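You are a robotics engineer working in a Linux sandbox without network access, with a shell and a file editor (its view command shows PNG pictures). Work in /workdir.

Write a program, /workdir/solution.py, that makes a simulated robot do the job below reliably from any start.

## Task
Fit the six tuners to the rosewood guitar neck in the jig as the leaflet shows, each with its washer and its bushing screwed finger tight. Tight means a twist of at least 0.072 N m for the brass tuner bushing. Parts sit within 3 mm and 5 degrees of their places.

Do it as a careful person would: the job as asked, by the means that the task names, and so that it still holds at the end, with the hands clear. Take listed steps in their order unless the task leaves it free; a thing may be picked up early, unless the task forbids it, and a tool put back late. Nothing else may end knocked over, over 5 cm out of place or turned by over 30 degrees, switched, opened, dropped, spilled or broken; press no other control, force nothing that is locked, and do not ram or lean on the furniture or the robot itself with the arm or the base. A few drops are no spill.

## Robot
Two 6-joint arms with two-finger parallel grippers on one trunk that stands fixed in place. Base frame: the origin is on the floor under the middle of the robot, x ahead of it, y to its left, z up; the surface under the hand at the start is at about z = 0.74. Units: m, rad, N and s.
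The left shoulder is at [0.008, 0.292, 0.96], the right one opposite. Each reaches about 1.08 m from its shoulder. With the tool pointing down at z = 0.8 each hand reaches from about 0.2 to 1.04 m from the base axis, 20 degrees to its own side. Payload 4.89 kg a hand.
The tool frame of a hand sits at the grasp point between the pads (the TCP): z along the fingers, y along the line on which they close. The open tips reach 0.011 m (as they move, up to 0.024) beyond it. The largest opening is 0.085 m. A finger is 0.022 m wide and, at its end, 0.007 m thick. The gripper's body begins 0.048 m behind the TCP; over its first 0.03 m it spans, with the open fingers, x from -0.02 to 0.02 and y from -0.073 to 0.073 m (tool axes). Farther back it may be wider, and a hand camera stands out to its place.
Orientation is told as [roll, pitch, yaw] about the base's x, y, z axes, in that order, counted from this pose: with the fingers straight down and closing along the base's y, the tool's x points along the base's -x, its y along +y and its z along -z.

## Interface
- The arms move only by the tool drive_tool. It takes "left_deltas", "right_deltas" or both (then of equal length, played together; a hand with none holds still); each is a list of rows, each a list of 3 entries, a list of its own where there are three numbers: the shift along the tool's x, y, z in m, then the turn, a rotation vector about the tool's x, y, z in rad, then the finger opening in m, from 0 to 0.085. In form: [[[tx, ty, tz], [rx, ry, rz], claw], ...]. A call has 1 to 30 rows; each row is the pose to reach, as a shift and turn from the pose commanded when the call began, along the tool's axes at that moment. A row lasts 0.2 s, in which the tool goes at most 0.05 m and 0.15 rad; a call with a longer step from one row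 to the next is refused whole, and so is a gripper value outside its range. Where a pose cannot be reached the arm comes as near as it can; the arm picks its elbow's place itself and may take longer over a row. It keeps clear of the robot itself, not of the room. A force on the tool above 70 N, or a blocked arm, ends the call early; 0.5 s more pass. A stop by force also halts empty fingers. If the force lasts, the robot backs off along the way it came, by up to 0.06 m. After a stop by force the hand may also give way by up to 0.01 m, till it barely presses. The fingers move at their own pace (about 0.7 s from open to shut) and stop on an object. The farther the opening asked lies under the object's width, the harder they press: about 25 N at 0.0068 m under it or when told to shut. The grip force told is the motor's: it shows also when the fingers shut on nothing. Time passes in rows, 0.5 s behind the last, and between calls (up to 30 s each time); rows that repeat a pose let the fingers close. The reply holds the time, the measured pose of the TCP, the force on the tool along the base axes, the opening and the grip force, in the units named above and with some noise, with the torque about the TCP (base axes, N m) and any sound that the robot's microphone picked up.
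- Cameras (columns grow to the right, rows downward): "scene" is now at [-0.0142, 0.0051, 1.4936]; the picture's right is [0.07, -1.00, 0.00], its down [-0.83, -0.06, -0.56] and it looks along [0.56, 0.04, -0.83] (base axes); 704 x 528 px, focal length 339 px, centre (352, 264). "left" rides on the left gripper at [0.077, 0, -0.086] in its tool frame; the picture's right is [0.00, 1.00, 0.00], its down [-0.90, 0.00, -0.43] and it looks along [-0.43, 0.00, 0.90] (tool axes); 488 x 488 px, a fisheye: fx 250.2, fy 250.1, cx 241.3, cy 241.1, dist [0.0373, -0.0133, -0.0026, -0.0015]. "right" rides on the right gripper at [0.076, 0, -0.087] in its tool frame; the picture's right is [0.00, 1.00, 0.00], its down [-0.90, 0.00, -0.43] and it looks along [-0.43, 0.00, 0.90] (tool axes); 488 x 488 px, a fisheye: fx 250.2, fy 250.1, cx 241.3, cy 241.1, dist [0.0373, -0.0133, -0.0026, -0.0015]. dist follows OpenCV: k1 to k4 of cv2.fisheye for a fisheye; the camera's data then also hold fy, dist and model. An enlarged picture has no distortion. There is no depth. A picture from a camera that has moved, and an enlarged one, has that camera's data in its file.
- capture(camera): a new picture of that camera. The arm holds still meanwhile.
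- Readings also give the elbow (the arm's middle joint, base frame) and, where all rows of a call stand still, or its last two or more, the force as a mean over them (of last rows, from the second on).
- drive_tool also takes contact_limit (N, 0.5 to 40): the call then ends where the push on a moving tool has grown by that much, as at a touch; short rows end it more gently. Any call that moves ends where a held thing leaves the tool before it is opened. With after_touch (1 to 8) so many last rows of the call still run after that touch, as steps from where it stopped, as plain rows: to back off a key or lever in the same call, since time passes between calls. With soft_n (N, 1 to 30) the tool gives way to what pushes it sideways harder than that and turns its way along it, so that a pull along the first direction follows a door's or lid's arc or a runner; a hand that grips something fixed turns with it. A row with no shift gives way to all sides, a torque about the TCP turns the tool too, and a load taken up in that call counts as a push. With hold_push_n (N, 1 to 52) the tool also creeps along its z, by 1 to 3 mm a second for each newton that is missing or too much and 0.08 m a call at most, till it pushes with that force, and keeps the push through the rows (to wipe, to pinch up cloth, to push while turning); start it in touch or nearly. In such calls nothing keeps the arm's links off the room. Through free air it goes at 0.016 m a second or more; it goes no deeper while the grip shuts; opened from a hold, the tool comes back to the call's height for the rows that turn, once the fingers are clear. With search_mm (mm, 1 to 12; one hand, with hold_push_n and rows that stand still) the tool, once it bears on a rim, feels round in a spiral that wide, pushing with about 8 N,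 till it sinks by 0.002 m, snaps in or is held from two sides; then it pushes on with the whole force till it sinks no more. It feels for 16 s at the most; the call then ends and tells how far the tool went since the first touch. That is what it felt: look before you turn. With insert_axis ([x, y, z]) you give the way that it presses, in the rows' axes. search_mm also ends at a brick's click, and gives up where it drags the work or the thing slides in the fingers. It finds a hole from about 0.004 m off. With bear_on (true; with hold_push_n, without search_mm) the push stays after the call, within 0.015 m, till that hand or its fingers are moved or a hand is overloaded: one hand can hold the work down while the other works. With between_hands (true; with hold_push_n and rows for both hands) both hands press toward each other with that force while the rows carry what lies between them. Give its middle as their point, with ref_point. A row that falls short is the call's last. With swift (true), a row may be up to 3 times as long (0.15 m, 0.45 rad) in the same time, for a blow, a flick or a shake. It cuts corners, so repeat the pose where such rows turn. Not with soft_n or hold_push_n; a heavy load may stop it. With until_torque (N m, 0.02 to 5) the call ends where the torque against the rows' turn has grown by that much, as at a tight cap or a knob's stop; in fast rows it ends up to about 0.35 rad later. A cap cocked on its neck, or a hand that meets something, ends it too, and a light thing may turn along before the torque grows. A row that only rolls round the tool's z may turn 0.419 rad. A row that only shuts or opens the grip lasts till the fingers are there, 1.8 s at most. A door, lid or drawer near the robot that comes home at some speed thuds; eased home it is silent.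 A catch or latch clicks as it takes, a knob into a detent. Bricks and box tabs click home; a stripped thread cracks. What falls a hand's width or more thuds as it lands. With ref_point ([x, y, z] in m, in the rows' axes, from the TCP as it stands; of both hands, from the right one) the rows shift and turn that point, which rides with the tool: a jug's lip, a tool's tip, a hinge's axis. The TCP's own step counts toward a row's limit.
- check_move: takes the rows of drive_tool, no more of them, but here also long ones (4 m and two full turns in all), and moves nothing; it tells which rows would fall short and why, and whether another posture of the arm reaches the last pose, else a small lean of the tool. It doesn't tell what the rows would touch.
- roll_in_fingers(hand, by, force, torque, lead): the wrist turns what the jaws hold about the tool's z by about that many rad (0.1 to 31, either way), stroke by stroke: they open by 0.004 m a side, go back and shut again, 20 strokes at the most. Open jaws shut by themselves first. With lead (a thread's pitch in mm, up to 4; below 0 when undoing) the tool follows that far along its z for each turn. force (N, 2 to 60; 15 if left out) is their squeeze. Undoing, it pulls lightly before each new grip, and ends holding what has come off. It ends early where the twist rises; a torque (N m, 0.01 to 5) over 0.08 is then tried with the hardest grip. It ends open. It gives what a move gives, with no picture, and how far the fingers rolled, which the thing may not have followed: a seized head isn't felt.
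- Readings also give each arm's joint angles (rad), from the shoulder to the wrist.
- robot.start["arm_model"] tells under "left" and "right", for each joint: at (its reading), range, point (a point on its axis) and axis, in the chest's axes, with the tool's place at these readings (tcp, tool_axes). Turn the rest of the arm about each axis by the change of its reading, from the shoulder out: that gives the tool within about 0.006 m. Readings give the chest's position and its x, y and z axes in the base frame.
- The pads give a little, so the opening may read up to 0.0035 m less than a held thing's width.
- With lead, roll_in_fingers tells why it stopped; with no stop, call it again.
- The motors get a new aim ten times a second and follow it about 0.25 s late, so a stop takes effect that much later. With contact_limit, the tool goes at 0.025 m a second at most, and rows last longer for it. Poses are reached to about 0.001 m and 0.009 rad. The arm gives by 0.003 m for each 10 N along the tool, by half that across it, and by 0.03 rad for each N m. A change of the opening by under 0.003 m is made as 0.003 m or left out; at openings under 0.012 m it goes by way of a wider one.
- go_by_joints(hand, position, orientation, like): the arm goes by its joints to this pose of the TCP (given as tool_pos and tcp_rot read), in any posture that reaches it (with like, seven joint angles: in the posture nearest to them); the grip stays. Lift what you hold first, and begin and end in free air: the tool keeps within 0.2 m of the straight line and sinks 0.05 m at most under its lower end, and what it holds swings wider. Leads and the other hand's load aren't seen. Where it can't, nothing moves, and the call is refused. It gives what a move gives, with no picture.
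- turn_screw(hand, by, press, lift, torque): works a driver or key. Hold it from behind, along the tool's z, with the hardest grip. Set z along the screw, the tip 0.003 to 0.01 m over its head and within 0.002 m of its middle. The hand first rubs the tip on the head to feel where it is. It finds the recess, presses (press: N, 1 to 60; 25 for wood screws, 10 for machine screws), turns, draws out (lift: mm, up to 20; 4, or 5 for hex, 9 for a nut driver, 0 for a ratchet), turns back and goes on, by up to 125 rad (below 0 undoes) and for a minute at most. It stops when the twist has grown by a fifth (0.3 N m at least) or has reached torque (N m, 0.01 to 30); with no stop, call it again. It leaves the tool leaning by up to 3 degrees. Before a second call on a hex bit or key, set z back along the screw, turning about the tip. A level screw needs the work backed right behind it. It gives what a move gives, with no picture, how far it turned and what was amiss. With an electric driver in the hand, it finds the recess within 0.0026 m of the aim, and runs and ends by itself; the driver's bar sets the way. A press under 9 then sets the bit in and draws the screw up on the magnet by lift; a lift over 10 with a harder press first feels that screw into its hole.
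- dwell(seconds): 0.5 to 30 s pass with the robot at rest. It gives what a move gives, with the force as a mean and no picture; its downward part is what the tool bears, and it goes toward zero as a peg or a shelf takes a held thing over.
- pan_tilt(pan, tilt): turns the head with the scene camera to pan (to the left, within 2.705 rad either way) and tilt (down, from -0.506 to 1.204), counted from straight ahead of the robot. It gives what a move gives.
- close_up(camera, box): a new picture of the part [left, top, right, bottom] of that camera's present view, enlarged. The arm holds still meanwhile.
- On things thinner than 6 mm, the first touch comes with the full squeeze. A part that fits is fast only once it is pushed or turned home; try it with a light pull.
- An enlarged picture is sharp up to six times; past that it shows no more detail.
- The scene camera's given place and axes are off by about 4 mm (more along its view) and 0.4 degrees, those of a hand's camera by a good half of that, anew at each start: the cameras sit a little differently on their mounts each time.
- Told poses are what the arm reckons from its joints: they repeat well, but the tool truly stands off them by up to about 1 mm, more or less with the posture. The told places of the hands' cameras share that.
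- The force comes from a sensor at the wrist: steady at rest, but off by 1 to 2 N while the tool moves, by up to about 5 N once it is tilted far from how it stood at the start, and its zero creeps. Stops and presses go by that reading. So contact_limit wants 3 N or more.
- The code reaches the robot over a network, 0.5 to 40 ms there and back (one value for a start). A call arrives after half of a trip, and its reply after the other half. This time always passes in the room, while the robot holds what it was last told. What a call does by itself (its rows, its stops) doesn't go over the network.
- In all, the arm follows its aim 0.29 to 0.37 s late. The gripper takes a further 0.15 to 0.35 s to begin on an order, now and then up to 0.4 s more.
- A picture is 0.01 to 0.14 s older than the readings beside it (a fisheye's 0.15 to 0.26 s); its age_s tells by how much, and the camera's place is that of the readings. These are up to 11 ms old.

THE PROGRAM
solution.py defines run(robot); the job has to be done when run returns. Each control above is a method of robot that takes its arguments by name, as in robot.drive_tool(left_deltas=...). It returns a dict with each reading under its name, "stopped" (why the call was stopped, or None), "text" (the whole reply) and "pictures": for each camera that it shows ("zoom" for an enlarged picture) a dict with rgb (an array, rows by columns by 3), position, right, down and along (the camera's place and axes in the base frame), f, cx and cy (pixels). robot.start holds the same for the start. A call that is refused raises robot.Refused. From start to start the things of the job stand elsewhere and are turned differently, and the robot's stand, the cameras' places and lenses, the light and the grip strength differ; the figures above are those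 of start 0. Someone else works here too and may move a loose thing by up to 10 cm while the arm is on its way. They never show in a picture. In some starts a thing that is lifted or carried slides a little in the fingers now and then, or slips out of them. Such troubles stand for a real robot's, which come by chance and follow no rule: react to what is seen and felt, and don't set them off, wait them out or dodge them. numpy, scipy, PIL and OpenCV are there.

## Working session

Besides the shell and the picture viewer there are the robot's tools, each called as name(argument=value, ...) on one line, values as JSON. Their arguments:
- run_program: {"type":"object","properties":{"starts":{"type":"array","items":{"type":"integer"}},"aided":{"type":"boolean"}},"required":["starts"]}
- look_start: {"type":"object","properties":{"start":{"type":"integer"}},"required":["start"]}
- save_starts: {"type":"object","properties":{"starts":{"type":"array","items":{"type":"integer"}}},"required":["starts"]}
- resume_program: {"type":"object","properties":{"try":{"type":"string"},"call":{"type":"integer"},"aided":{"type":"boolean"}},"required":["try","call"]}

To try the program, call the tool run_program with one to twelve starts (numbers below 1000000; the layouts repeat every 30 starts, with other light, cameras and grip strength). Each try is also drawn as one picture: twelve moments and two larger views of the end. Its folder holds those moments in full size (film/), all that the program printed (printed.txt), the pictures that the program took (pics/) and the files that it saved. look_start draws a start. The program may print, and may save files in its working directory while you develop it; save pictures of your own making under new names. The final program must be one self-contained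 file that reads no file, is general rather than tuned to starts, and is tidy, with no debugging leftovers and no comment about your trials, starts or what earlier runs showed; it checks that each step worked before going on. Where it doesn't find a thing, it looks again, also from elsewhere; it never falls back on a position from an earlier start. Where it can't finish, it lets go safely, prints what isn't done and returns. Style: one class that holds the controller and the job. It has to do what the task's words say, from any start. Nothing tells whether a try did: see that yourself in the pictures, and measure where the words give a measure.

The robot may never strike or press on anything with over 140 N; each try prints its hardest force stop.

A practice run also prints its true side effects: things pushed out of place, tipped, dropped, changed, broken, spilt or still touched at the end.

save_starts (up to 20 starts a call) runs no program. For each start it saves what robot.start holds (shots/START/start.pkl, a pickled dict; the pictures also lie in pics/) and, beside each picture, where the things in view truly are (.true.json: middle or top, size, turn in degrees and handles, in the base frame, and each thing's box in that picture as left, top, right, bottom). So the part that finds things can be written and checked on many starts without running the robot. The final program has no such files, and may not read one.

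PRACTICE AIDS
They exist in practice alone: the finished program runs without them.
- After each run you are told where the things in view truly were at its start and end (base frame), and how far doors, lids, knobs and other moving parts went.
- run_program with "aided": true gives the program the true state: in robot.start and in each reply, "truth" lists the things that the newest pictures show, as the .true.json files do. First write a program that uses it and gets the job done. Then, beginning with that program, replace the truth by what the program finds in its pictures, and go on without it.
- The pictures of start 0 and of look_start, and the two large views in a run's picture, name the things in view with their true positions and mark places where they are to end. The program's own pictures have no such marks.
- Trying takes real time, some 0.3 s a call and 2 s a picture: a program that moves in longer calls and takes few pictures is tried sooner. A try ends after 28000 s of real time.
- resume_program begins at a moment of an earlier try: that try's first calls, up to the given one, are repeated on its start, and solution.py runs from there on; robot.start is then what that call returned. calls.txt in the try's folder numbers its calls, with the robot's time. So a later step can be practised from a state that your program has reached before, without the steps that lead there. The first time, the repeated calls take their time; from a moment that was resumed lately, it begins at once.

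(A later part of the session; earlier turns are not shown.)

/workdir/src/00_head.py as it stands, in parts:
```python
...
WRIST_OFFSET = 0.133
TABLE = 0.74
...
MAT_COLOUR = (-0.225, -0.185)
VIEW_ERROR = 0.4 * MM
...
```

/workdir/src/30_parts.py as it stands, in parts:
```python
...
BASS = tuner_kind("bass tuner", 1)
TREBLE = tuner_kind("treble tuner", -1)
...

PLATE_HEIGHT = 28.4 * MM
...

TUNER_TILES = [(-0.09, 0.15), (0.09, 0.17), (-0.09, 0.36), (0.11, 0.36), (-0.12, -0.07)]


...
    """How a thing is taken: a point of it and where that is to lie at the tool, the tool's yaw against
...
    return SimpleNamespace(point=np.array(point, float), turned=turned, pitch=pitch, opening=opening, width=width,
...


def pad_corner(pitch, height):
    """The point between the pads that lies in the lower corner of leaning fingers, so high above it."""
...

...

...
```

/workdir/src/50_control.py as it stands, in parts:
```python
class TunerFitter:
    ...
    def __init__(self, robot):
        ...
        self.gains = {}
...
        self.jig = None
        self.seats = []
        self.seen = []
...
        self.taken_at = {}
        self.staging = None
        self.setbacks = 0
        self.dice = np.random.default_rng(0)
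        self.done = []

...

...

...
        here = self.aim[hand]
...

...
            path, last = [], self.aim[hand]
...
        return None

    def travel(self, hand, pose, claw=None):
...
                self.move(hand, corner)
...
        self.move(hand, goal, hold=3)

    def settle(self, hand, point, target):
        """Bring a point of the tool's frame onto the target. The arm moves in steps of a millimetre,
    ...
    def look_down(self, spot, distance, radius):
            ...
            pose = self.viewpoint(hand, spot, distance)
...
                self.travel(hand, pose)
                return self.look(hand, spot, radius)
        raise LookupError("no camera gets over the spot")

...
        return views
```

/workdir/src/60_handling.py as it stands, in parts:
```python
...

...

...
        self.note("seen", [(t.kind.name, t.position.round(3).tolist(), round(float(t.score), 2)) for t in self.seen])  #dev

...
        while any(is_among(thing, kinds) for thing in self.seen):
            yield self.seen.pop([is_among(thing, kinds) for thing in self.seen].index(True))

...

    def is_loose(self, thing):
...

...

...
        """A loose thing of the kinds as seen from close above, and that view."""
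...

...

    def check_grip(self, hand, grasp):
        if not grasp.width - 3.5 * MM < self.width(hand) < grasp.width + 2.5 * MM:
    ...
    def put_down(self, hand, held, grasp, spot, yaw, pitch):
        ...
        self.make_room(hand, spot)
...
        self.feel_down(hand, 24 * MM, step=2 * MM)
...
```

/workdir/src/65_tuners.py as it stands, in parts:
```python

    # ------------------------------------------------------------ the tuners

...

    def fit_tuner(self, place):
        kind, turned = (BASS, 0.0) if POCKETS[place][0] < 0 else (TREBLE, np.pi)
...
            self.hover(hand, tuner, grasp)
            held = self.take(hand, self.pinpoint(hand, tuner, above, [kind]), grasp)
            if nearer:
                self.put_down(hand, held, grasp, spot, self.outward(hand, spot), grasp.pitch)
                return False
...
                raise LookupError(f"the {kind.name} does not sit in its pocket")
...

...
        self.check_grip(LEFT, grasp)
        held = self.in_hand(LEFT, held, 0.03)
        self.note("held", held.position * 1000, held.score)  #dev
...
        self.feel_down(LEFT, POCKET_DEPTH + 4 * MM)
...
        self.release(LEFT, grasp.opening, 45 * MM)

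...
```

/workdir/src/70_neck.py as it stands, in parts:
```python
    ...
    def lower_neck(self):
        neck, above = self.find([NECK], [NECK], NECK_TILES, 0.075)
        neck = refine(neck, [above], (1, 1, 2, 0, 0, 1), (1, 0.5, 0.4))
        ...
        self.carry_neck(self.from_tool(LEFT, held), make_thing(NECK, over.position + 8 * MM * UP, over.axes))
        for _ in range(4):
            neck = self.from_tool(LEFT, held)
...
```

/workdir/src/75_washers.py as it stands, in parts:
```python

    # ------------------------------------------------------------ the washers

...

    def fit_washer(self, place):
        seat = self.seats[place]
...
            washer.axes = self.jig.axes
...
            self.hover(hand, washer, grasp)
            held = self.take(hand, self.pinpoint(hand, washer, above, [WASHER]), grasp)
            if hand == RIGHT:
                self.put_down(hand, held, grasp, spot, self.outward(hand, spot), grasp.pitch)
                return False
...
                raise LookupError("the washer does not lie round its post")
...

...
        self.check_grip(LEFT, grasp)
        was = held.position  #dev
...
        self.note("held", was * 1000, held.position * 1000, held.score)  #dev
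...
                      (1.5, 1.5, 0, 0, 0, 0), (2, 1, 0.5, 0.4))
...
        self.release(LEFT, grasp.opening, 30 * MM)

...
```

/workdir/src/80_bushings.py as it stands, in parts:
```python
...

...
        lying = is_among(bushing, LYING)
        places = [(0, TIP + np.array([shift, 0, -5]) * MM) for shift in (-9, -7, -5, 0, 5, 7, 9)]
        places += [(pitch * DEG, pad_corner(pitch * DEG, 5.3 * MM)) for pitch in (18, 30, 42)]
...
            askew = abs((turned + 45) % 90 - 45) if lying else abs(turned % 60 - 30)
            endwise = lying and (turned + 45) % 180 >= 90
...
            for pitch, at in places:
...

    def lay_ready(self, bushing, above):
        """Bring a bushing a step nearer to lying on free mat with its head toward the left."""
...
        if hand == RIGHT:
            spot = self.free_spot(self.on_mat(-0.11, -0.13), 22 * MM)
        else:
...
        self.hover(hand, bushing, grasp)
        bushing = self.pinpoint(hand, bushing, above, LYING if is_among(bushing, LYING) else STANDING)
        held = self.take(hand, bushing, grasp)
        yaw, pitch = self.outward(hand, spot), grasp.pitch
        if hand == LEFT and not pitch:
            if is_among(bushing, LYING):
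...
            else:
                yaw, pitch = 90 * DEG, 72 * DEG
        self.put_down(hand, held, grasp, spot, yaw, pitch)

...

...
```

```bash
cd /workdir; cat > e.py <<'E'
from ed import *
sub('00_head.py','TABLE = 0.74\n','TABLE = 0.74\nMAT_THICKNESS = 9 * MM\nCLEAR = 0.11\n')
cut('50_control.py','    def route(self','    def settle','''    def hub(self, hand, pose):
        """An upright pose at an easy distance from the arm's base, on the way out to a pose."""
        way = (pose[:3] - self.base[hand])[:2]
        way *= np.clip(np.linalg.norm(way), 0.42, 0.75) / np.linalg.norm(way)
        return np.array([*(self.base[hand][:2] + way), pose[2], pose[3], 0, 0])

    def ways(self, hand, pose):
        """Corners of the straight way to a pose, over all that stands on the mat, and of a roundabout one."""
        here = self.aim[hand]
        if np.linalg.norm((pose - here)[:2]) < 0.01 and abs(pose - here)[3:].max() < 0.1:
            return [[pose]]
        start, end = (raised(corner, max(self.floor + CLEAR - corner[2], 0)) for corner in (here, pose))
        return [[start, end, pose], [start, self.hub(hand, start), self.hub(hand, end), end, pose]]

    def route(self, hand, pose, *onward):
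        """The first way to a pose that the arm can take and then go on through more poses, or None."""
        for corners in self.ways(hand, pose):
            path, last = [], self.aim[hand]
            for corner in [*corners, *onward]:
                count = int(max(np.linalg.norm((corner - last)[:3]) / 0.15, abs(corner - last)[3:].max() / 0.5)) + 1
                path += [last + (corner - last) * (k + 1) / count for k in range(count)]
                last = corner
            if "fall short" not in self.call("check_move", **{hand + "_deltas": self.rows(hand, path)})["text"]:
                return corners
        return None

    def travel(self, hand, pose, claw=None):
        *corners, goal = self.route(hand, pose) or self.ways(hand, pose)[0]
        for corner in corners:
            if min(abs(corner - self.aim[hand]).max(), abs(corner - goal).max()) > 5 * MM:
                self.move(hand, corner)
            self.claw[hand] = claw or self.claw[hand]
        self.claw[hand] = claw or self.claw[hand]
        self.move(hand, goal, hold=3)

''')
sub('50_control.py','if self.in_reach(hand, pose):','if self.route(hand, pose):')
sub('50_control.py','''        self.seen = []
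''','''        self.seen = []
        self.fitted = []
''')
sub('50_control.py','self.floor = TABLE + 0.01','self.floor = TABLE + MAT_THICKNESS')
sub('50_control.py','''        raise LookupError("no camera gets over the spot")''','''        raise LookupError("no camera gets over the spot")

    def look_round(self, spot, height, opening, radius):
        """Slanted views of a spot from two sides, taken with the left fingertips so high over it."""
        self.make_room(LEFT, spot)
        middle, views = self.wrist_yaw(LEFT, spot, 0.0), []
        for yaw in sorted([middle - 50 * DEG, middle + 50 * DEG], key=lambda yaw: abs(yaw - self.aim[LEFT][3])):
            self.travel(LEFT, pose_for(TIP, spot + height * UP, yaw), opening)
            views.append(self.look(LEFT, spot, radius))
        return views''')

cut('30_parts.py','def make_grasp','def pad_corner','''def make_grasp(point, turned, pitch, opening, width, hover=30 * MM, at=TIP, slack=2.5 * MM):
    """How a thing is taken: a point of it and where that is to lie at the tool, the tool's yaw against
    the thing's, its pitch, the opening before and after, the height from which it comes down, and by
    how much the fingers may stop short."""
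    return SimpleNamespace(point=np.array(point, float), turned=turned, pitch=pitch, opening=opening, width=width,
                           hover=hover, at=at, slack=slack)


''')
cut('30_parts.py','def grid_points',None,'''def hand_points(opening):
    """Points in the fingers' ends, and points on the links and the gripper's body behind them."""
    def pairs(across, outward, back):
        points = block(across, outward, -np.array(back)) * MM + [0, opening / 2, 0] + TIP
        return np.vstack([points, points * [1, -1, 1]])

    return [pairs(np.linspace(-11, 11, 12), (-2, 0, 2, 4.5, 7), (0, 5, 10, 15)),
            np.vstack([pairs((-13, 0, 13), (9, 19), (24, 34)), pairs((-19, 0, 19), (16, 39), (44, 58))])]
''')
cut('60_handling.py','    def candidates','    def check_grip','''    def top_of_jig(self):
        return point_of(self.jig, NECK_SEAT) if self.seats else self.jig.position

    def survey(self, family, spot):
        """Look at what lies round a spot, at its height, and remember the loose things of a family."""
        found = filter(self.is_loose, find_shapes(self.look_down(spot, 0.33, 0.15), family, spot, 0.135))
        on_top = spot[2] > self.floor + 20 * MM
        self.seen = [*found, *(thing for thing in self.seen
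                               if on_top or not is_among(thing, family) or abs(thing.position - spot).max() > 0.135)]
        self.note("seen", [(t.kind.name, t.position.round(3).tolist(), round(float(t.score), 2)) for t in self.seen])  #dev

    def recall(self, kinds):
        while any(is_among(thing, kinds) for thing in self.seen):
            yield self.seen.pop([is_among(thing, kinds) for thing in self.seen].index(True))

    def candidates(self, kinds, family, tiles):
        """What may be a loose thing of the kinds: after a setback first what has fallen on the jig, then
        what was seen before, what a look at each tile of the mat shows, and last the rest of the family."""
        if self.setbacks:
            self.survey(family, self.top_of_jig())
        yield from self.recall(kinds)
        for tile in np.roll(tiles, -(self.setbacks // 2), axis=0):
            self.survey(family, self.on_mat(*tile) + kinds[0].rest * UP)
            yield from self.recall(kinds)
        yield from self.recall(family)

    def is_loose(self, thing):
        """False for what is fitted already, and for what was sought at a height that its place does not have."""
        x, y, z = (thing.position - self.jig.position) @ self.jig.axes
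        over_jig = abs(x) < (0.045 if self.seats else 0.06) and y < 0.075
        return (thing.kind is NECK or (z > -10 * MM) == over_jig) and not any(
            thing.kind.tint is part.kind.tint and np.linalg.norm((thing.position - part.position)[:2]) < 9 * MM
            for part in self.fitted)

    def match(self, view, kind, spot, half):
        return min(find_shapes(view, [kind], spot, half), default=None,
                   key=lambda thing: np.linalg.norm(thing.position - spot) - 0.03 * thing.score)

    def find(self, kinds, family, tiles, radius):
        """A loose thing of the kinds as seen from close above, and that view; twice None if there is none."""
        for guess in self.candidates(kinds, family, tiles):
            view = self.look_down(guess.position, 0.2, radius)
            matches = filter(None, (self.match(view, kind, guess.position, 0.03) for kind in family))
            fits = [refine(thing, [view], (2, 2, 0, 0, 0, 8), (2, 1.5, 1, 0.5)) for thing in matches]
            self.note("close", [(t.kind.name, round(float(t.score), 2)) for t in fits])  #dev
            best = max(filter(self.is_loose, fits), key=lambda fit: fit.score, default=None)
            if best and is_among(best, kinds) and best.score > best.kind.least:
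                return best, view
        raise LookupError(f"no loose {kinds[0].name} is to be seen")

    def pinpoint(self, hand, thing, above, kinds):
        """Which of the kinds a thing is, and its place, from a slanted view and the one from above."""
        view = self.look(hand, thing.position + thing.kind.height * UP, 0.035)
        levels = np.r_[self.floor + np.array([-MAT_THICKNESS, 0, thing.kind.rest]), self.top_of_jig()[2]]
        fits = []
        for again in filter(None, (self.match(view, kind, thing.position, 0.02) for kind in kinds)):
            guess = make_thing(again.kind, crossing((above, thing), (view, again)), thing.axes)
            fits.append(refine(guess, [above, view], (2, 2, 3, 0, 0, 5), (2, 1.5, 1, 0.5, 0.4)))
        self.note("fits", [(t.kind.name, round((t.position[2] - self.floor) * 1000, 1), round(float(t.score), 2)) for t in fits])  #dev
        best = max(fits, key=lambda fit: fit.score + 0.2 * any(abs(levels - fit.position[2]) < 2 * MM), default=None)
        if best is None or best.score < 0.3:
            raise LookupError(f"the {thing.kind.name} has moved")
        level = levels[abs(levels - best.position[2]).argmin()]
        if abs(best.position[2] - level) < 3 * MM:
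            ray = best.position + best.kind.height * UP - view.position
            best.position += ray * (level - best.position[2]) / ray[2]
            best = refine(best, [view], (1, 1, 0, 0, 0, 2), (1, 0.5))
        return best

    def in_jig(self, points):
        """Which points lie in the room that the jig, the neck and the tuners take up."""
        x, y, z = ((points - self.jig.position) @ self.jig.axes).T
        top = self.top_of_jig()[2] - self.jig.position[2] - 4 * MM
        keys = (abs(x) < 62 * MM) & (abs(y) < 60 * MM) & (abs(z - 4 * MM) < 9 * MM)
        taken = (z < top) & (y < 0.09) & (abs(x) < 44 * MM) | keys & bool(self.seats)
        for part in self.fitted:
            thick = 4.5 * MM if part.kind is WASHER else 8.5 * MM
            taken |= (np.linalg.norm((points - part.position)[:, :2], axis=1) < thick) & (z < 36 * MM)
        return taken

    def clutter(self, thing, view):
        """A plan of how far each point round a small thing is from what stands higher than its ground."""
        own = silhouette(view, placed(thing.kind.solid, thing.position, thing.axes)).astype(np.float32)
        tints = np.dstack([greenness(view), np.maximum(brassiness(view), silveriness(view)), own])
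        plan, grid = plan_view(view, tints, thing.position + 4 * MM * UP, 0.04, 0.5 * MM)
        green, metal, own = np.moveaxis(plan, -1, 0)
        others = 1 - cv2.dilate(own, np.ones((9, 9), np.uint8))
        if thing.position[2] > self.floor + 20 * MM:
            raised_ground = 0
        elif np.average(green, weights=cv2.dilate(own, np.ones((15, 15), np.uint8)) * others) < 0.5:
            raised_ground = green
        else:
            raised_ground = cv2.morphologyEx(1 - green, cv2.MORPH_TOPHAT, np.ones((36, 36), np.uint8))
        taken = (np.maximum(raised_ground, metal) * others > 0.5).astype(np.uint8)
        taken = cv2.morphologyEx(taken, cv2.MORPH_OPEN, np.ones((4, 4), np.uint8))
        away, within = (cv2.distanceTransform(mask, cv2.DIST_L2, 5) for mask in (1 - taken, taken))
        return (np.minimum(away, 20) - within) * 0.5 * MM, grid

    def grasp_pose(self, hand, thing, grasp):
        spot = point_of(thing, grasp.point)
        return pose_for(grasp.at, spot, self.wrist_yaw(hand, spot, yaw_of(thing.axes) + grasp.turned), grasp.pitch)

    def hindrance(self, hand, thing, grasp, clutter):
        """How much the arm's reach, the jig and the thing's neighbours speak against a grasp."""
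        pose = self.grasp_pose(hand, thing, grasp)
        if not 0.27 < self.distance(hand, pose[:3] - 0.21 * tool_axes(pose)[:, 2]) < 0.92:
            return np.inf
        fingers, links = placed(hand_points(grasp.opening), pose[:3], tool_axes(pose))
        cost = 30.0 * self.in_jig(np.vstack([fingers, links])).any()
        if clutter:
            distances, grid = clutter
            low = fingers[fingers[:, 2] < thing.position[2] + 13 * MM]
            gaps = map_coordinates(distances, (low - grid[0, 0])[:, :2].T / (0.5 * MM), order=1, mode="nearest")
            cost += 1.5 * max(2.5 - gaps.min() / MM, 0) + 30 * np.mean(gaps < 0)
        return cost

    def choose(self, thing, options, clutter=None):
        """The hand, the left if it can, and the best grasp of those that options gives with their costs."""
        for hand in (LEFT, RIGHT):
            self.make_room(hand, thing.position)
            rated = [(cost + self.hindrance(hand, thing, grasp, clutter) + 2 * self.setbacks * self.dice.random(), grasp)
                     for cost, grasp in options]
            rated = sorted((pair for pair in rated if np.isfinite(pair[0])), key=lambda pair: pair[0])
            self.note("grasps", hand, [(round(c, 1), round(g.turned / DEG), round(g.pitch / DEG), round(g.at[0] * 1000)) for c, g in rated[:4]])  #dev
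            for _, grasp in rated[:12]:
                pose = self.grasp_pose(hand, thing, grasp)
                if self.route(hand, raised(pose, grasp.hover), raised(pose, -0.012)):
                    return hand, grasp
        raise LookupError(f"the {thing.kind.name} is out of reach")

    def hover(self, hand, thing, grasp):
        self.make_room(hand, thing.position)
        self.travel(hand, raised(self.grasp_pose(hand, thing, grasp), grasp.hover), grasp.opening)

    def take(self, hand, thing, grasp):
        """Come down on a thing, grip it and lift it; returns its pose in the tool's frame,
        with the thing centred and squared by the fingers."""
        pose = self.grasp_pose(hand, thing, grasp)
        self.move(hand, raised(pose, grasp.hover))
        if self.feel_down(hand, grasp.hover, step=3 * MM):
            if self.pose(hand)[2] > pose[2] + grasp.slack:
                raise LookupError(f"something is in the way of the {thing.kind.name}")
            if thing.kind is not WASHER:
                self.lift(hand, MM)
        held = self.to_tool(hand, make_thing(thing.kind, thing.position, turn(pose[3] - grasp.turned)))
        held.position[1] -= point_of(held, grasp.point)[1]
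        self.set_claw({hand: 0.0})
        self.taken_at[hand] = self.aim[hand]
        self.check_grip(hand, grasp)
        self.lift(hand, grasp.hover, step=0.02, hold=2)
        self.check_grip(hand, grasp)
        return held

    def carry(self, hand, pose):
        """Take a small part along the front of the jig rather than over the neck, where it could get lost."""
        (x, y, _), (_, far, _) = (np.array([self.aim[hand], pose])[:, :3] - self.jig.position) @ self.jig.axes
        corner = np.r_[self.on_mat(-0.095, min(far, 0.09)) + CLEAR * UP, pose[3:]]
        if x < -0.04 and y < -0.07 < far and self.route(hand, corner):
            self.travel(hand, corner)
        self.travel(hand, pose)

''')
sub('60_handling.py','self.travel(hand, pose_for(grasp.at, spot + (grasp.point[2] + 12 * MM) * UP, yaw, pitch))','self.carry(hand, pose_for(grasp.at, spot + (grasp.point[2] + 12 * MM) * UP, yaw, pitch))')
sub('60_handling.py','''as seen from close above, and that view; twice None if there is none."""''','''as seen from close above, and that view."""''')
cut('30_parts.py','FAMILIES =','TUNER_TILES','')
sub('30_parts.py','TREBLE = tuner_kind("treble tuner", -1)\n','TREBLE = tuner_kind("treble tuner", -1)\nTUNERS = [BASS, TREBLE]\n')
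sub('70_neck.py','self.find([NECK], NECK_TILES, 0.075)','self.find([NECK], [NECK], NECK_TILES, 0.075)')

open('src/65_tuners.py','w').write('''
    # ------------------------------------------------------------ the tuners

    def tuner_grasps(self, tuner):
        """By the body, to set it in; failing that by the post, to bring it to a better place."""
        by_body = make_grasp([0, 0, 5.5 * MM], 0.0 if tuner.kind is BASS else np.pi, 0, 26 * MM, 19.5 * MM, 40 * MM)
        by_post = [make_grasp(tuner.kind.foot + 22 * MM * UP, turned * DEG, pitch * DEG, 20 * MM, 6 * MM, 35 * MM)
                   for pitch in (0, 20, 32) for turned in range(0, 360, 30)]
        return [(4.0 * self.setbacks, by_body)] + [(7 + 2 * grasp.pitch, grasp) for grasp in by_post]

    def fit_tuner(self, place):
        kind, turned = (BASS, 0.0) if POCKETS[place][0] < 0 else (TREBLE, np.pi)
        goal = make_thing(kind, point_of(self.jig, POCKETS[place] - POCKET_DEPTH * UP), self.jig.axes @ turn(turned))
        if not (self.setbacks and self.tuner_sits(goal)):
            tuner, above = self.find([kind], TUNERS, TUNER_TILES, 0.05)
            hand, grasp = self.choose(tuner, self.tuner_grasps(tuner))
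            nearer = hand == RIGHT or grasp.width < 10 * MM
            spot = self.free_spot(self.on_mat(0, 0.13), 45 * MM) if nearer else None
            self.hover(hand, tuner, grasp)
            held = self.take(hand, self.pinpoint(hand, tuner, above, [kind]), grasp)
            if nearer:
                self.put_down(hand, held, grasp, spot, self.outward(hand, spot), grasp.pitch)
                return False
            self.set_tuner(held, grasp, goal)
            if not self.tuner_sits(goal):
                raise LookupError(f"the {kind.name} does not sit in its pocket")
        self.fitted.append(goal)

    def set_tuner(self, held, grasp, goal):
        over = goal.position + (POCKET_DEPTH + 2 * MM) * UP
        self.travel(LEFT, self.carrying_pose(held, over + 10 * MM * UP, goal.axes, 0.0))
        self.check_grip(LEFT, grasp)
        held = self.in_hand(LEFT, held, 0.03)
        self.note("held", held.position * 1000, held.score)  #dev
        self.move(LEFT, self.carrying_pose(held, over, goal.axes, 0.0), hold=2)
        self.settle(LEFT, held.position, over)
        self.feel_down(LEFT, POCKET_DEPTH + 4 * MM)
        self.note("depth", (self.from_tool(LEFT, held).position - goal.position) * 1000)  #dev
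        self.release(LEFT, grasp.opening, 45 * MM)

    def tuner_sits(self, goal):
        views = self.look_round(goal.position + 9 * MM * UP, 40 * MM, 40 * MM, 0.035)
        tuner = refine(goal, views, (2, 2, 2, 0, 0, 4), (4, 3, 2, 1, 0.5))
        self.note("seated", (tuner.position - goal.position) * 1000, wrap(yaw_of(tuner.axes) - yaw_of(goal.axes)) / DEG, tuner.score)  #dev
        return abs(tuner.position - goal.position).max() < 1.8 * MM and tuner.score > 0.4
''')

open('src/75_washers.py','w').write('''
    # ------------------------------------------------------------ the washers

    def washer_grasps(self):
        """By the rim, best across the rail and with the hand upright."""
        return [(abs(np.cos(turned)) + 8 * pitch,
                 make_grasp([0, 0, 1.7 * MM], turned, pitch, 21 * MM, 14.5 * MM, slack=3.5 * MM,
                            at=TIP - np.array([7.3 * bool(pitch), 0, 3.7]) * MM))
                for pitch in np.radians([0, 15, 28]) for turned in np.radians(range(0, 360, 15))]

    def fit_washer(self, place):
        seat = self.seats[place]
        if not (self.setbacks and self.washer_lies(seat, self.look_down(seat, 0.17, 0.015))):
            washer, above = self.find([WASHER], [WASHER], FRONT_TILES, 0.04)
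            washer.axes = self.jig.axes
            hand, grasp = self.choose(washer, self.washer_grasps(), self.clutter(washer, above))
            spot = self.free_spot(self.on_mat(-0.11, -0.13), 22 * MM) if hand == RIGHT else None
            self.hover(hand, washer, grasp)
            held = self.take(hand, self.pinpoint(hand, washer, above, [WASHER]), grasp)
            if hand == RIGHT:
                self.put_down(hand, held, grasp, spot, self.outward(hand, spot), grasp.pitch)
                return False
            self.set_washer(held, grasp, seat)
            if not self.washer_lies(seat, self.look(LEFT, seat, 0.015)):
                raise LookupError("the washer does not lie round its post")
        self.fitted.append(make_thing(WASHER, seat, np.eye(3)))

    def set_washer(self, held, grasp, seat):
        yaw = self.outward(LEFT, seat) if grasp.pitch else self.wrist_yaw(LEFT, seat, self.aim[LEFT][3])
        self.carry(LEFT, pose_for(held.position, seat + 35 * MM * UP, yaw, grasp.pitch))
        self.check_grip(LEFT, grasp)
        was = held.position  #dev
        held = self.in_hand(LEFT, held, 0.015)
        self.note("held", was * 1000, held.position * 1000, held.score)  #dev
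        hole = refine(make_thing(SEAT, seat, np.eye(3)), [self.look(LEFT, seat, 0.015)],
                      (1.5, 1.5, 0, 0, 0, 0), (2, 1, 0.5, 0.4))
        self.note("seat", (hole.position - seat) * 1000, hole.score)  #dev
        top = hole.position + POST_HEIGHT * UP
        self.move(LEFT, pose_for(held.position, top + 2 * MM * UP, yaw, grasp.pitch), hold=2)
        self.thread_on(LEFT, held.position, top, POST_HEIGHT + 3 * MM, 3)
        self.release(LEFT, grasp.opening, 30 * MM)

    def washer_lies(self, seat, view):
        washer = refine(make_thing(WASHER, seat, np.eye(3)), [view], (1.5, 1.5, 0, 0, 0, 0), (3, 2, 1, 0.5))
        self.note("washer", (washer.position - seat) * 1000, washer.score)  #dev
        return washer.score > 0.4 and np.linalg.norm(washer.position - seat) < 2.8 * MM
''')

cut('80_bushings.py','    def clutter','    def set_bushing','''    def bushing_grasps(self, bushing):
        """Best square on it, with the middle of upright fingers; else askew, with their corners, or leaning."""
        lying = is_among(bushing, LYING)
        places = [(0, TIP + np.array([shift, 0, -5]) * MM) for shift in (-9, -7, -5, 0, 5, 7, 9)]
        places += [(pitch * DEG, pad_corner(pitch * DEG, 5.3 * MM)) for pitch in (18, 30, 42)]
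        options = []
        for turned in range(0, 360, 15):
            askew = abs((turned + 45) % 90 - 45) if lying else abs(turned % 60 - 30)
            endwise = lying and (turned + 45) % 180 >= 90
            point = [-4.5 * MM * (endwise or lying and askew > 20), 0, 6 * MM]
            for pitch, at in places:
                cost = 4 * pitch if pitch else (at[0] / (8 * MM)) ** 4 + 0.1 * abs(at[0] + 5 * MM * (not lying)) / MM
                grasp = make_grasp(point, turned * DEG, pitch, (19 + askew / 15) * MM, 14 * MM, at=at, slack=4.5 * MM)
                options.append((cost + askew / 15 + 0.5 * endwise, grasp))
        return options

    def lay_ready(self, bushing, above):
        """Bring a bushing a step nearer to lying on free mat with its head toward the left."""
        hand, grasp = self.choose(bushing, self.bushing_grasps(bushing), self.clutter(bushing, above))
        if hand == RIGHT:
            spot = self.free_spot(self.on_mat(-0.11, -0.13), 22 * MM)
        else:
            spot = self.staging = self.free_spot(self.on_mat(0, 0.15), 45 * MM)
        self.hover(hand, bushing, grasp)
        bushing = self.pinpoint(hand, bushing, above, LYING if is_among(bushing, LYING) else STANDING)
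        held = self.take(hand, bushing, grasp)
        yaw, pitch = self.outward(hand, spot), grasp.pitch
        if hand == LEFT and not pitch:
            if is_among(bushing, LYING):
                yaw = self.wrist_yaw(hand, spot, (1 + round(grasp.turned / (90 * DEG))) * 90 * DEG)
            else:
                yaw, pitch = 90 * DEG, 72 * DEG
        self.put_down(hand, held, grasp, spot, yaw, pitch)

    def fit_bushing(self, place):
        seat = self.seats[place]
        if not (self.setbacks and self.bushing_on(seat)):
            bushing, above = self.find(BUSHINGS, BUSHINGS, FRONT_TILES, 0.04)
            if (self.staging is None or np.linalg.norm(bushing.position - self.staging) > 0.025
                    or not is_among(bushing, LYING) or abs(wrap(yaw_of(bushing.axes) - 90 * DEG)) > 25 * DEG):
                self.lay_ready(bushing, above)
                return False
            self.set_bushing(bushing, above, seat)
            if not self.bushing_on(seat):
                raise LookupError("the bushing does not stand on its post")
        self.screw_down(seat)
        self.fitted.append(make_thing(UPRIGHT, seat, np.eye(3)))

''')
cut('80_bushings.py','    def set_bushing','        self.travel(LEFT, pose_for(TIP, bushing.position + 30','''    def set_bushing(self, bushing, above, seat):
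        """Take a lying bushing with the hand leaning, swing it upright and let it down over a post."""
''')
sub('80_bushings.py','top = self.seats[place] + POST_HEIGHT * UP','top = seat + POST_HEIGHT * UP')
sub('80_bushings.py','(top - self.seats[place])','(top - seat)')
cut('80_bushings.py','        if self.bushing_on(place) is None:','        guesses =','''
    def bushing_on(self, seat):
        """The head of the bushing on a post as two views show it, or None."""
        views = self.look_round(seat + 8 * MM * UP, 21 * MM, 22 * MM, 0.016)
''')
cut('80_bushings.py','    def screw_down','        for _ in range(4):','''    def screw_down(self, axis):
        """Run a bushing down its thread until its head meets the washer, and tighten it."""
''')
sub('80_bushings.py','head = self.bushing_on(place)','head = self.bushing_on(axis)')
sub('80_bushings.py','        return self.snug(axis','        self.snug(axis')
sub('80_bushings.py','; False if it is not tight."""','."""')
sub('80_bushings.py','        return bool(sorted(twists)[-2] > 1.4 * TIGHT)','''        if sorted(twists)[-2] < 1.4 * TIGHT:
            raise LookupError("the bushing is not tight")''')
sub('85_job.py','''        for place in range(6):
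            steps += [(f"bushing {place + 1}", self.set_bushing, place),
                      (f"tightening bushing {place + 1}", self.screw_down, place)]
''','''        steps += [(f"bushing {place + 1}", self.fit_bushing, place) for place in range(6)]
''')
sub('85_job.py','''        self.setbacks = 0
        for _ in range(12):''','''        self.setbacks = 0
        for _ in range(20):''')
sub('85_job.py','''                    return
            except''','''                    return
                self.setbacks = 0
            except''')
sub('85_job.py','self.setbacks == 4','self.setbacks == 6')
sub('85_job.py','''            clear = self.floor + 0.11
            for poses in (self.aim, self.taken_at):
                self.drive({hand: raised(poses[hand], clear - poses[hand][2]) for hand in holding}, step=0.02)''','''            for poses in (self.aim, self.taken_at):
                self.drive({hand: raised(poses[hand], self.floor + CLEAR - poses[hand][2]) for hand in holding}, step=0.02)''')
sub('85_job.py','self.floor + 0.11 - aim[2]','self.floor + CLEAR - aim[2]')
E
python3 e.py && python3 build.py && python3 lint.py dev
```

```text
1424 lines
unknown _calls in insist
unused: []
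long: [753, 907, 1078, 1104, 1111, 1255, 1309]
```

```bash
cd /workdir; cat > e.py <<'E'
from ed import *
sub('60_handling.py','''            thick = 4.5 * MM if part.kind is WASHER else 8.5 * MM
            taken |= (np.linalg.norm((points - part.position)[:, :2], axis=1) < thick) & (z < 36 * MM)''','''            taken |= (np.linalg.norm((points - part.position)[:, :2], axis=1) < 8 * MM) & (z < 36 * MM)''')
sub('60_handling.py','''        cost = 30.0 * self.in_jig(np.vstack([fingers, links])).any()
''','''        cost = 20 * self.in_jig(np.vstack([fingers, links])).sum() ** 0.25
''')
E
python3 e.py; cat > x.py <<'E'
def flat(job):
    for k in range(4):
        washer, above = job.find([WASHER], [WASHER], FRONT_TILES, 0.04)
        spot = job.on_mat(-0.06 + 0.04 * k, 0.13) if k < 3 else job.on_mat(-0.19, -0.25)
        for n, pitch in enumerate((0, 0, 15) if k else (0, 0, 0)):
            try:
                if n:
                    job.seen.insert(0, make_thing(WASHER, spot, np.eye(3)))
                    washer, above = job.find([WASHER], [WASHER], FRONT_TILES, 0.04)
                washer.axes = job.jig.axes
                hand, grasp = job.choose(washer, [o for o in job.washer_grasps() if abs(o[1].pitch - pitch * DEG) < .01], job.clutter(washer, above))
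                job.hover(hand, washer, grasp)
                held = job.take(hand, job.pinpoint(hand, washer, above, [WASHER]), grasp)
                job.travel(hand, pose_for(held.position, spot + 0.08 * UP, job.outward(hand, spot), grasp.pitch))
                job.check_grip(hand, grasp)
                h2 = job.in_hand(hand, held, 0.015)
                print('ok', k, n, _calls, held.position * 1000, h2.position * 1000, h2.score)
                job.set_claw({hand: 0.022})
            except Exception as e:
                print('fail', k, n, _calls, repr(e)); job.let_go()
def topple(job):
    for k, (pitch, roll) in enumerate(((60, 0), (-60, 0), (0, 55), (0, -55), (45, 45), (-45, 45))):
        try:
            kind = TUNERS[k // 3]
            tuner, above = job.find([kind], TUNERS, TUNER_TILES, 0.05)
            hand, grasp = job.choose(tuner, job.tuner_grasps(tuner))
            job.hover(hand, tuner, grasp)
            held = job.take(hand, job.pinpoint(hand, tuner, above, [kind]), grasp)
            spot = tuner.position
            job.travel(hand, np.r_[spot + 0.11 * UP, job.aim[hand][3], 0, 0])
            job.travel(hand, np.r_[spot + 0.11 * UP, 0, 0, 0])
            job.travel(hand, np.r_[spot + 0.10 * UP, 0, pitch * DEG, roll * DEG])
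            job.set_claw({hand: 0.05})
            job.look_down(spot, 0.22, 0.07); a = _calls[0]
            job.travel(LEFT, pose_for(TIP, spot + 0.06 * UP, 0.0), 0.06); job.look(LEFT, spot, 0.06)
            print('top', k, a, _calls, [(t['name'][:4], t['centre'], t['yaw'], t['tilt'], t['foot_top_z']) for t in job.now.get('truth', []) if 'tuner' in t['name'] and np.linalg.norm(t['centre'] - spot) < .05])
        except Exception as e:
            print('fail', k, _calls, repr(e)); job.let_go()
def _MAIN(job):
    job.insist(job.find_jig); job.insist(job.calibrate_left)
    (flat if job.jig.position[0] < 0.55 else topple)(job)
E
python3 build.py x.py
```

```text
1464 lines
```

run_program(starts=[0,7,6,27], aided=true)

```text
start 0: the program ran to its end; ended at 333 s after 284 calls; force stops 0; side effects: none; picture: runs/029_start0/film.png
truly, at the start (base frame, m): rosewood guitar neck middle [0.614, -0.071, 0.783], turned -90.0 degrees; bass side tuner middle [0.599, 0.339, 0.768], turned -39.0 degrees; tuner washer middle [0.394, -0.05, 0.758], turned -90.0 degrees; bass side tuner middle [0.4, 0.371, 0.768], turned -179.0 degrees; tuner washer middle [0.394, -0.094, 0.758], turned -90.0 degrees; bass side tuner middle [0.408, 0.252, 0.768], turned 21.0 degrees; tuner washer middle [0.394, -0.138, 0.758], turned -90.0 degrees; treble side tuner middle [0.346, 0.239, 0.768], turned -103.0 degrees; tuner washer middle [0.394, -0.182, 0.758], turned -90.0 degrees; treble side tuner middle [0.346, 0.345, 0.768], turned 105.0 degrees; tuner washer middle [0.394, -0.226, 0.758], turned -90.0 degrees; treble side tuner middle [0.347, 0.396, 0.768], turned -92.0 degrees; tuner washer middle [0.394, -0.27, 0.758], turned -90.0 degrees; brass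 tuner bushing middle [0.394, 0.18, 0.755], turned 171.0 degrees; brass tuner bushing middle [0.421, -0.08, 0.755], turned 1.0 degrees; brass tuner bushing middle [0.372, 0.068, 0.755], turned -153.0 degrees
truly, at the end (base frame, m): rosewood guitar neck middle [0.614, -0.071, 0.783], turned -90.0 degrees; bass side tuner middle [0.599, 0.339, 0.768], turned -40.0 degrees; tuner washer middle [0.467, 0.283, 0.75], turned 165.0 degrees; bass side tuner middle [0.4, 0.371, 0.768], turned -179.0 degrees; tuner washer middle [0.426, 0.279, 0.75], turned 162.0 degrees; bass side tuner middle [0.408, 0.252, 0.768], turned 21.0 degrees; tuner washer middle [0.507, 0.283, 0.75], turned 163.0 degrees; treble side tuner middle [0.346, 0.239, 0.768], turned -103.0 degrees; tuner washer middle [0.298, -0.093, 0.741], turned 112.0 degrees; treble side tuner middle [0.346, 0.345, 0.768], turned 105.0 degrees; tuner washer middle [0.394, -0.226, 0.758], turned -90.0 degrees; treble side tuner middle [0.347, 0.396, 0.768], turned -92.0 degrees; tuner washer middle [0.394, -0.27, 0.758], turned -90.0 degrees; brass tuner bushing middle [0.394, 0.18, 0.755], turned 171.0 degrees; brass tuner bushing middle [0.421, -0.08, 0.755], turned 1.0 degrees; brass tuner bushing middle [0.372, 0.068, 0.755], turned -153.0 degrees
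ok 0 0 [69] [-0.0549 -0.0034 21.8004] [-0.0523 -0.2113 21.7924] 1.0
fail 0 1 [87] LookupError('the fingers do not hold the part')
fail 0 2 [105] LookupError('the fingers do not hold the part')
ok 1 0 [127] [ 0.0613 -0.0034 21.7009] [-0.1115 -0.171  21.681 ] 1.0
fail 1 1 [145] LookupError('the fingers do not hold the part')
fail 1 2 [163] LookupError('the fingers do not hold the part')
ok 2 0 [186] [-0.5657  0.     22.5   ] [-0.6238 -0.1841 22.448 ] 1.0
fail 2 1 [204] LookupError('the fingers do not hold the part')
fail 2 2 [222] LookupError('the fingers do not hold the part')
ok 3 0 [245] [-0.0347  0.     22.5   ] [-0.3888 -0.1625 22.4491] 1.0
fail 3 1 [263] LookupError('the fingers do not hold the part')
fail 3 2 [281] LookupError('the fingers do not hold the part')

start 7: the program ran to its end; ended at 340 s after 301 calls; force stops 1, the hardest at 70 N; side effects: none; picture: runs/029_start7/film.png
truly, at the start (base frame, m): rosewood guitar neck middle [0.614, -0.021, 0.783], turned -90.0 degrees; bass side tuner middle [0.363, 0.391, 0.768], turned -161.0 degrees; tuner washer middle [0.394, 0.0, 0.758], turned -90.0 degrees; bass side tuner middle [0.351, 0.304, 0.768], turned -40.0 degrees; tuner washer middle [0.394, -0.044, 0.758], turned -90.0 degrees; bass side tuner middle [0.485, 0.376, 0.768], turned 9.0 degrees; tuner washer middle [0.394, -0.088, 0.758], turned -90.0 degrees; treble side tuner middle [0.434, 0.347, 0.768], turned 45.0 degrees; tuner washer middle [0.394, -0.132, 0.758], turned -90.0 degrees; treble side tuner middle [0.6, 0.327, 0.768], turned -33.0 degrees; tuner washer middle [0.394, -0.176, 0.758], turned -90.0 degrees; treble side tuner middle [0.445, 0.439, 0.768], turned 50.0 degrees; tuner washer middle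 [0.394, -0.22, 0.758], turned -90.0 degrees; brass tuner bushing middle [0.335, 0.168, 0.755], turned 107.0 degrees; brass tuner bushing middle [0.387, 0.226, 0.755], turned -16.0 degrees; brass tuner bushing middle [0.336, 0.05, 0.755], turned 119.0 degrees
truly, at the end (base frame, m): rosewood guitar neck middle [0.614, -0.021, 0.783], turned -90.0 degrees; bass side tuner middle [0.363, 0.391, 0.768], turned -161.0 degrees; tuner washer middle [0.381, -0.005, 0.75], turned -87.0 degrees; bass side tuner middle [0.351, 0.304, 0.768], turned -40.0 degrees; tuner washer middle [0.408, 0.338, 0.75], turned -116.0 degrees; bass side tuner middle [0.485, 0.376, 0.768], turned 9.0 degrees; tuner washer middle [0.431, 0.273, 0.756], turned -49.0 degrees; treble side tuner middle [0.434, 0.347, 0.768], turned 45.0 degrees; tuner washer middle [0.507, 0.337, 0.75], turned 168.0 degrees; treble side tuner middle [0.6, 0.327, 0.768], turned -33.0 degrees; tuner washer middle [0.468, 0.335, 0.75], turned -177.0 degrees; treble side tuner middle [0.446, 0.439, 0.768], turned 50.0 degrees; tuner washer middle [0.394, -0.22, 0.758], turned -90.0 degrees; brass tuner bushing middle [0.335, 0.168, 0.755], turned 107.0 degrees; brass tuner bushing middle [0.387, 0.226, 0.755], turned -16.0 degrees; brass tuner bushing middle [0.336, 0.05, 0.755], turned 119.0 degrees
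ok 0 0 [69] [-0.7532  0.     21.9972] [-0.5788  0.1016 21.8984] 0.9927536231884058
ok 0 1 [97] [-0.2999 -0.0034 22.3007] [-0.5301  0.0222 22.177 ] 1.0
fail 0 2 [115] LookupError('the fingers do not hold the part')
ok 1 0 [137] [ 0.083  -0.0034 22.3003] [ 0.1244  0.0379 22.2152] 0.9912280701754386
fail 1 1 [155] LookupError('the fingers do not hold the part')
fail 1 2 [173] LookupError('the fingers do not hold the part')
ok 2 0 [196] [ 0.1272 -0.0051 21.7009] [ 0.2891  0.0913 21.5866] 0.9785714285714286
fail 2 1 [214] LookupError('the fingers do not hold the part')
fail 2 2 [232] LookupError('the fingers do not hold the part')
fail 3 0 [249] LookupError('the fingers do not hold the part')
fail 3 1 [274] LookupError('something is in the way of the washer')
fail 3 2 [298] LookupError('the fingers do not hold the part')

start 6: the program ran to its end; ended at 258 s after 265 calls; force stops 0; side effects: head tuner on the floor; picture: runs/029_start6/film.png
truly, at the start (base frame, m): rosewood guitar neck middle [0.714, -0.021, 0.783], turned -90.0 degrees; bass side tuner middle [0.571, 0.381, 0.768], turned -41.0 degrees; tuner washer middle [0.494, 0.0, 0.758], turned -90.0 degrees; bass side tuner middle [0.693, 0.343, 0.768], turned -41.0 degrees; tuner washer middle [0.494, -0.044, 0.758], turned -90.0 degrees; bass side tuner middle [0.453, 0.41, 0.768], turned 135.0 degrees; tuner washer middle [0.494, -0.088, 0.758], turned -90.0 degrees; treble side tuner middle [0.634, 0.437, 0.768], turned -90.0 degrees; tuner washer middle [0.494, -0.132, 0.758], turned -90.0 degrees; treble side tuner middle [0.457, 0.316, 0.768], turned -38.0 degrees; tuner washer middle [0.494, -0.176, 0.758], turned -90.0 degrees; treble side tuner middle [0.705, 0.445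, 0.768], turned -72.0 degrees; tuner washer middle [0.494, -0.22, 0.758], turned -90.0 degrees; brass tuner bushing middle [0.459, 0.265, 0.755], turned 178.0 degrees; brass tuner bushing middle [0.429, -0.007, 0.755], turned -12.0 degrees; brass tuner bushing middle [0.427, 0.047, 0.755], turned 73.0 degrees
truly, at the end (base frame, m): rosewood guitar neck middle [0.714, -0.021, 0.783], turned -90.0 degrees; bass side tuner middle [0.598, 0.322, 0.768], turned -122.0 degrees; tuner washer middle [0.494, 0.0, 0.758], turned -90.0 degrees; bass side tuner middle [0.693, 0.343, 0.768], turned -41.0 degrees; tuner washer middle [0.494, -0.044, 0.758], turned -90.0 degrees; bass side tuner middle [1.026, 0.529, 0.01], turned -110.0 degrees; tuner washer middle [0.494, -0.088, 0.758], turned -90.0 degrees; treble side tuner middle [0.533, 0.484, 0.761], turned -110.0 degrees; tuner washer middle [0.494, -0.132, 0.758], turned -90.0 degrees; treble side tuner middle [0.476, 0.292, 0.76], turned 25.0 degrees; tuner washer middle [0.494, -0.176, 0.758], turned -90.0 degrees; treble side tuner middle [0.705, 0.445, 0.768], turned -72.0 degrees; tuner washer middle [0.494, -0.22, 0.758], turned -90.0 degrees; brass tuner bushing middle [0.451, 0.247, 0.755], turned -35.0 degrees; brass tuner bushing middle [0.429, -0.007, 0.755], turned -12.0 degrees; brass tuner bushing middle [0.427, 0.047, 0.755], turned 74.0 degrees
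top 0 80 [84] []
top 1 115 [119] [('bass', [0.62, 0.392, 0.768], -97.0, 0, [0.749, 0.787])]
top 2 166 [170] [('treb', [0.634, 0.437, 0.768], -90.0, 0, [0.749, 0.787])]
top 3 201 [205] [('treb', [0.476, 0.292, 0.76], 25.0, 90, [0.749, 0.772])]
top 4 242 [246] []
fail 5 [264] LookupError('something is in the way of the treble tuner')

start 27: the program ran to its end; ended at 285 s after 277 calls; force stops 0; side effects: head tuner on the floor; picture: runs/029_start27/film.png
truly, at the start (base frame, m): rosewood guitar neck middle [0.714, -0.021, 0.783], turned -90.0 degrees; bass side tuner middle [0.578, 0.384, 0.768], turned 43.0 degrees; tuner washer middle [0.494, 0.0, 0.758], turned -90.0 degrees; bass side tuner middle [0.67, 0.448, 0.768], turned 147.0 degrees; tuner washer middle [0.494, -0.044, 0.758], turned -90.0 degrees; bass side tuner middle [0.463, 0.419, 0.768], turned -145.0 degrees; tuner washer middle [0.494, -0.088, 0.758], turned -90.0 degrees; treble side tuner middle [0.434, 0.36, 0.768], turned 172.0 degrees; tuner washer middle [0.494, -0.132, 0.758], turned -90.0 degrees; treble side tuner middle [0.661, 0.378, 0.768], turned 14.0 degrees; tuner washer middle [0.494, -0.176, 0.758], turned -90.0 degrees; treble side tuner middle [0.731, 0.391, 0.768], turned -81.0 degrees; tuner washer middle [0.494, -0.22, 0.758], turned -90.0 degrees; brass tuner bushing middle [0.489, 0.058, 0.755], turned -12.0 degrees; brass tuner bushing middle [0.461, 0.16, 0.755], turned 13.0 degrees; brass tuner bushing middle [0.427, 0.215, 0.755], turned -167.0 degrees
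truly, at the end (base frame, m): rosewood guitar neck middle [0.714, -0.021, 0.783], turned -90.0 degrees; bass side tuner middle [0.605, 0.35, 0.768], turned -83.0 degrees; tuner washer middle [0.494, 0.0, 0.758], turned -90.0 degrees; bass side tuner middle [0.67, 0.448, 0.768], turned 147.0 degrees; tuner washer middle [0.494, -0.044, 0.758], turned -90.0 degrees; bass side tuner middle [0.422, 0.411, 0.768], turned -94.0 degrees; tuner washer middle [0.494, -0.088, 0.758], turned -90.0 degrees; treble side tuner middle [0.433, 0.493, 0.007], turned 169.0 degrees; tuner washer middle [0.494, -0.132, 0.758], turned -90.0 degrees; treble side tuner middle [0.661, 0.378, 0.768], turned 14.0 degrees; tuner washer middle [0.494, -0.176, 0.758], turned -90.0 degrees; treble side tuner middle [0.78, 0.484, 0.75], turned 135.0 degrees; tuner washer middle [0.494, -0.22, 0.758], turned -90.0 degrees; brass tuner bushing middle [0.489, 0.058, 0.755], turned -12.0 degrees; brass tuner bushing middle [0.461, 0.16, 0.755], turned 13.0 degrees; brass tuner bushing middle [0.427, 0.215, 0.755], turned -167.0 degrees
top 0 80 [84] []
fail 1 [100] LookupError('the fingers do not hold the part')
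top 2 138 [142] [('bass', [0.605, 0.35, 0.768], -83.0, 0, [0.749, 0.787])]
top 3 173 [177] [('bass', [0.422, 0.411, 0.768], -93.0, 0, [0.749, 0.787]), ('treb', [0.432, 0.362, 0.768], -119.0, 0, [0.749, 0.787])]
top 4 218 [222] [('bass', [0.422, 0.411, 0.768], -94.0, 0, [0.749, 0.787])]
top 5 273 [277] []
```

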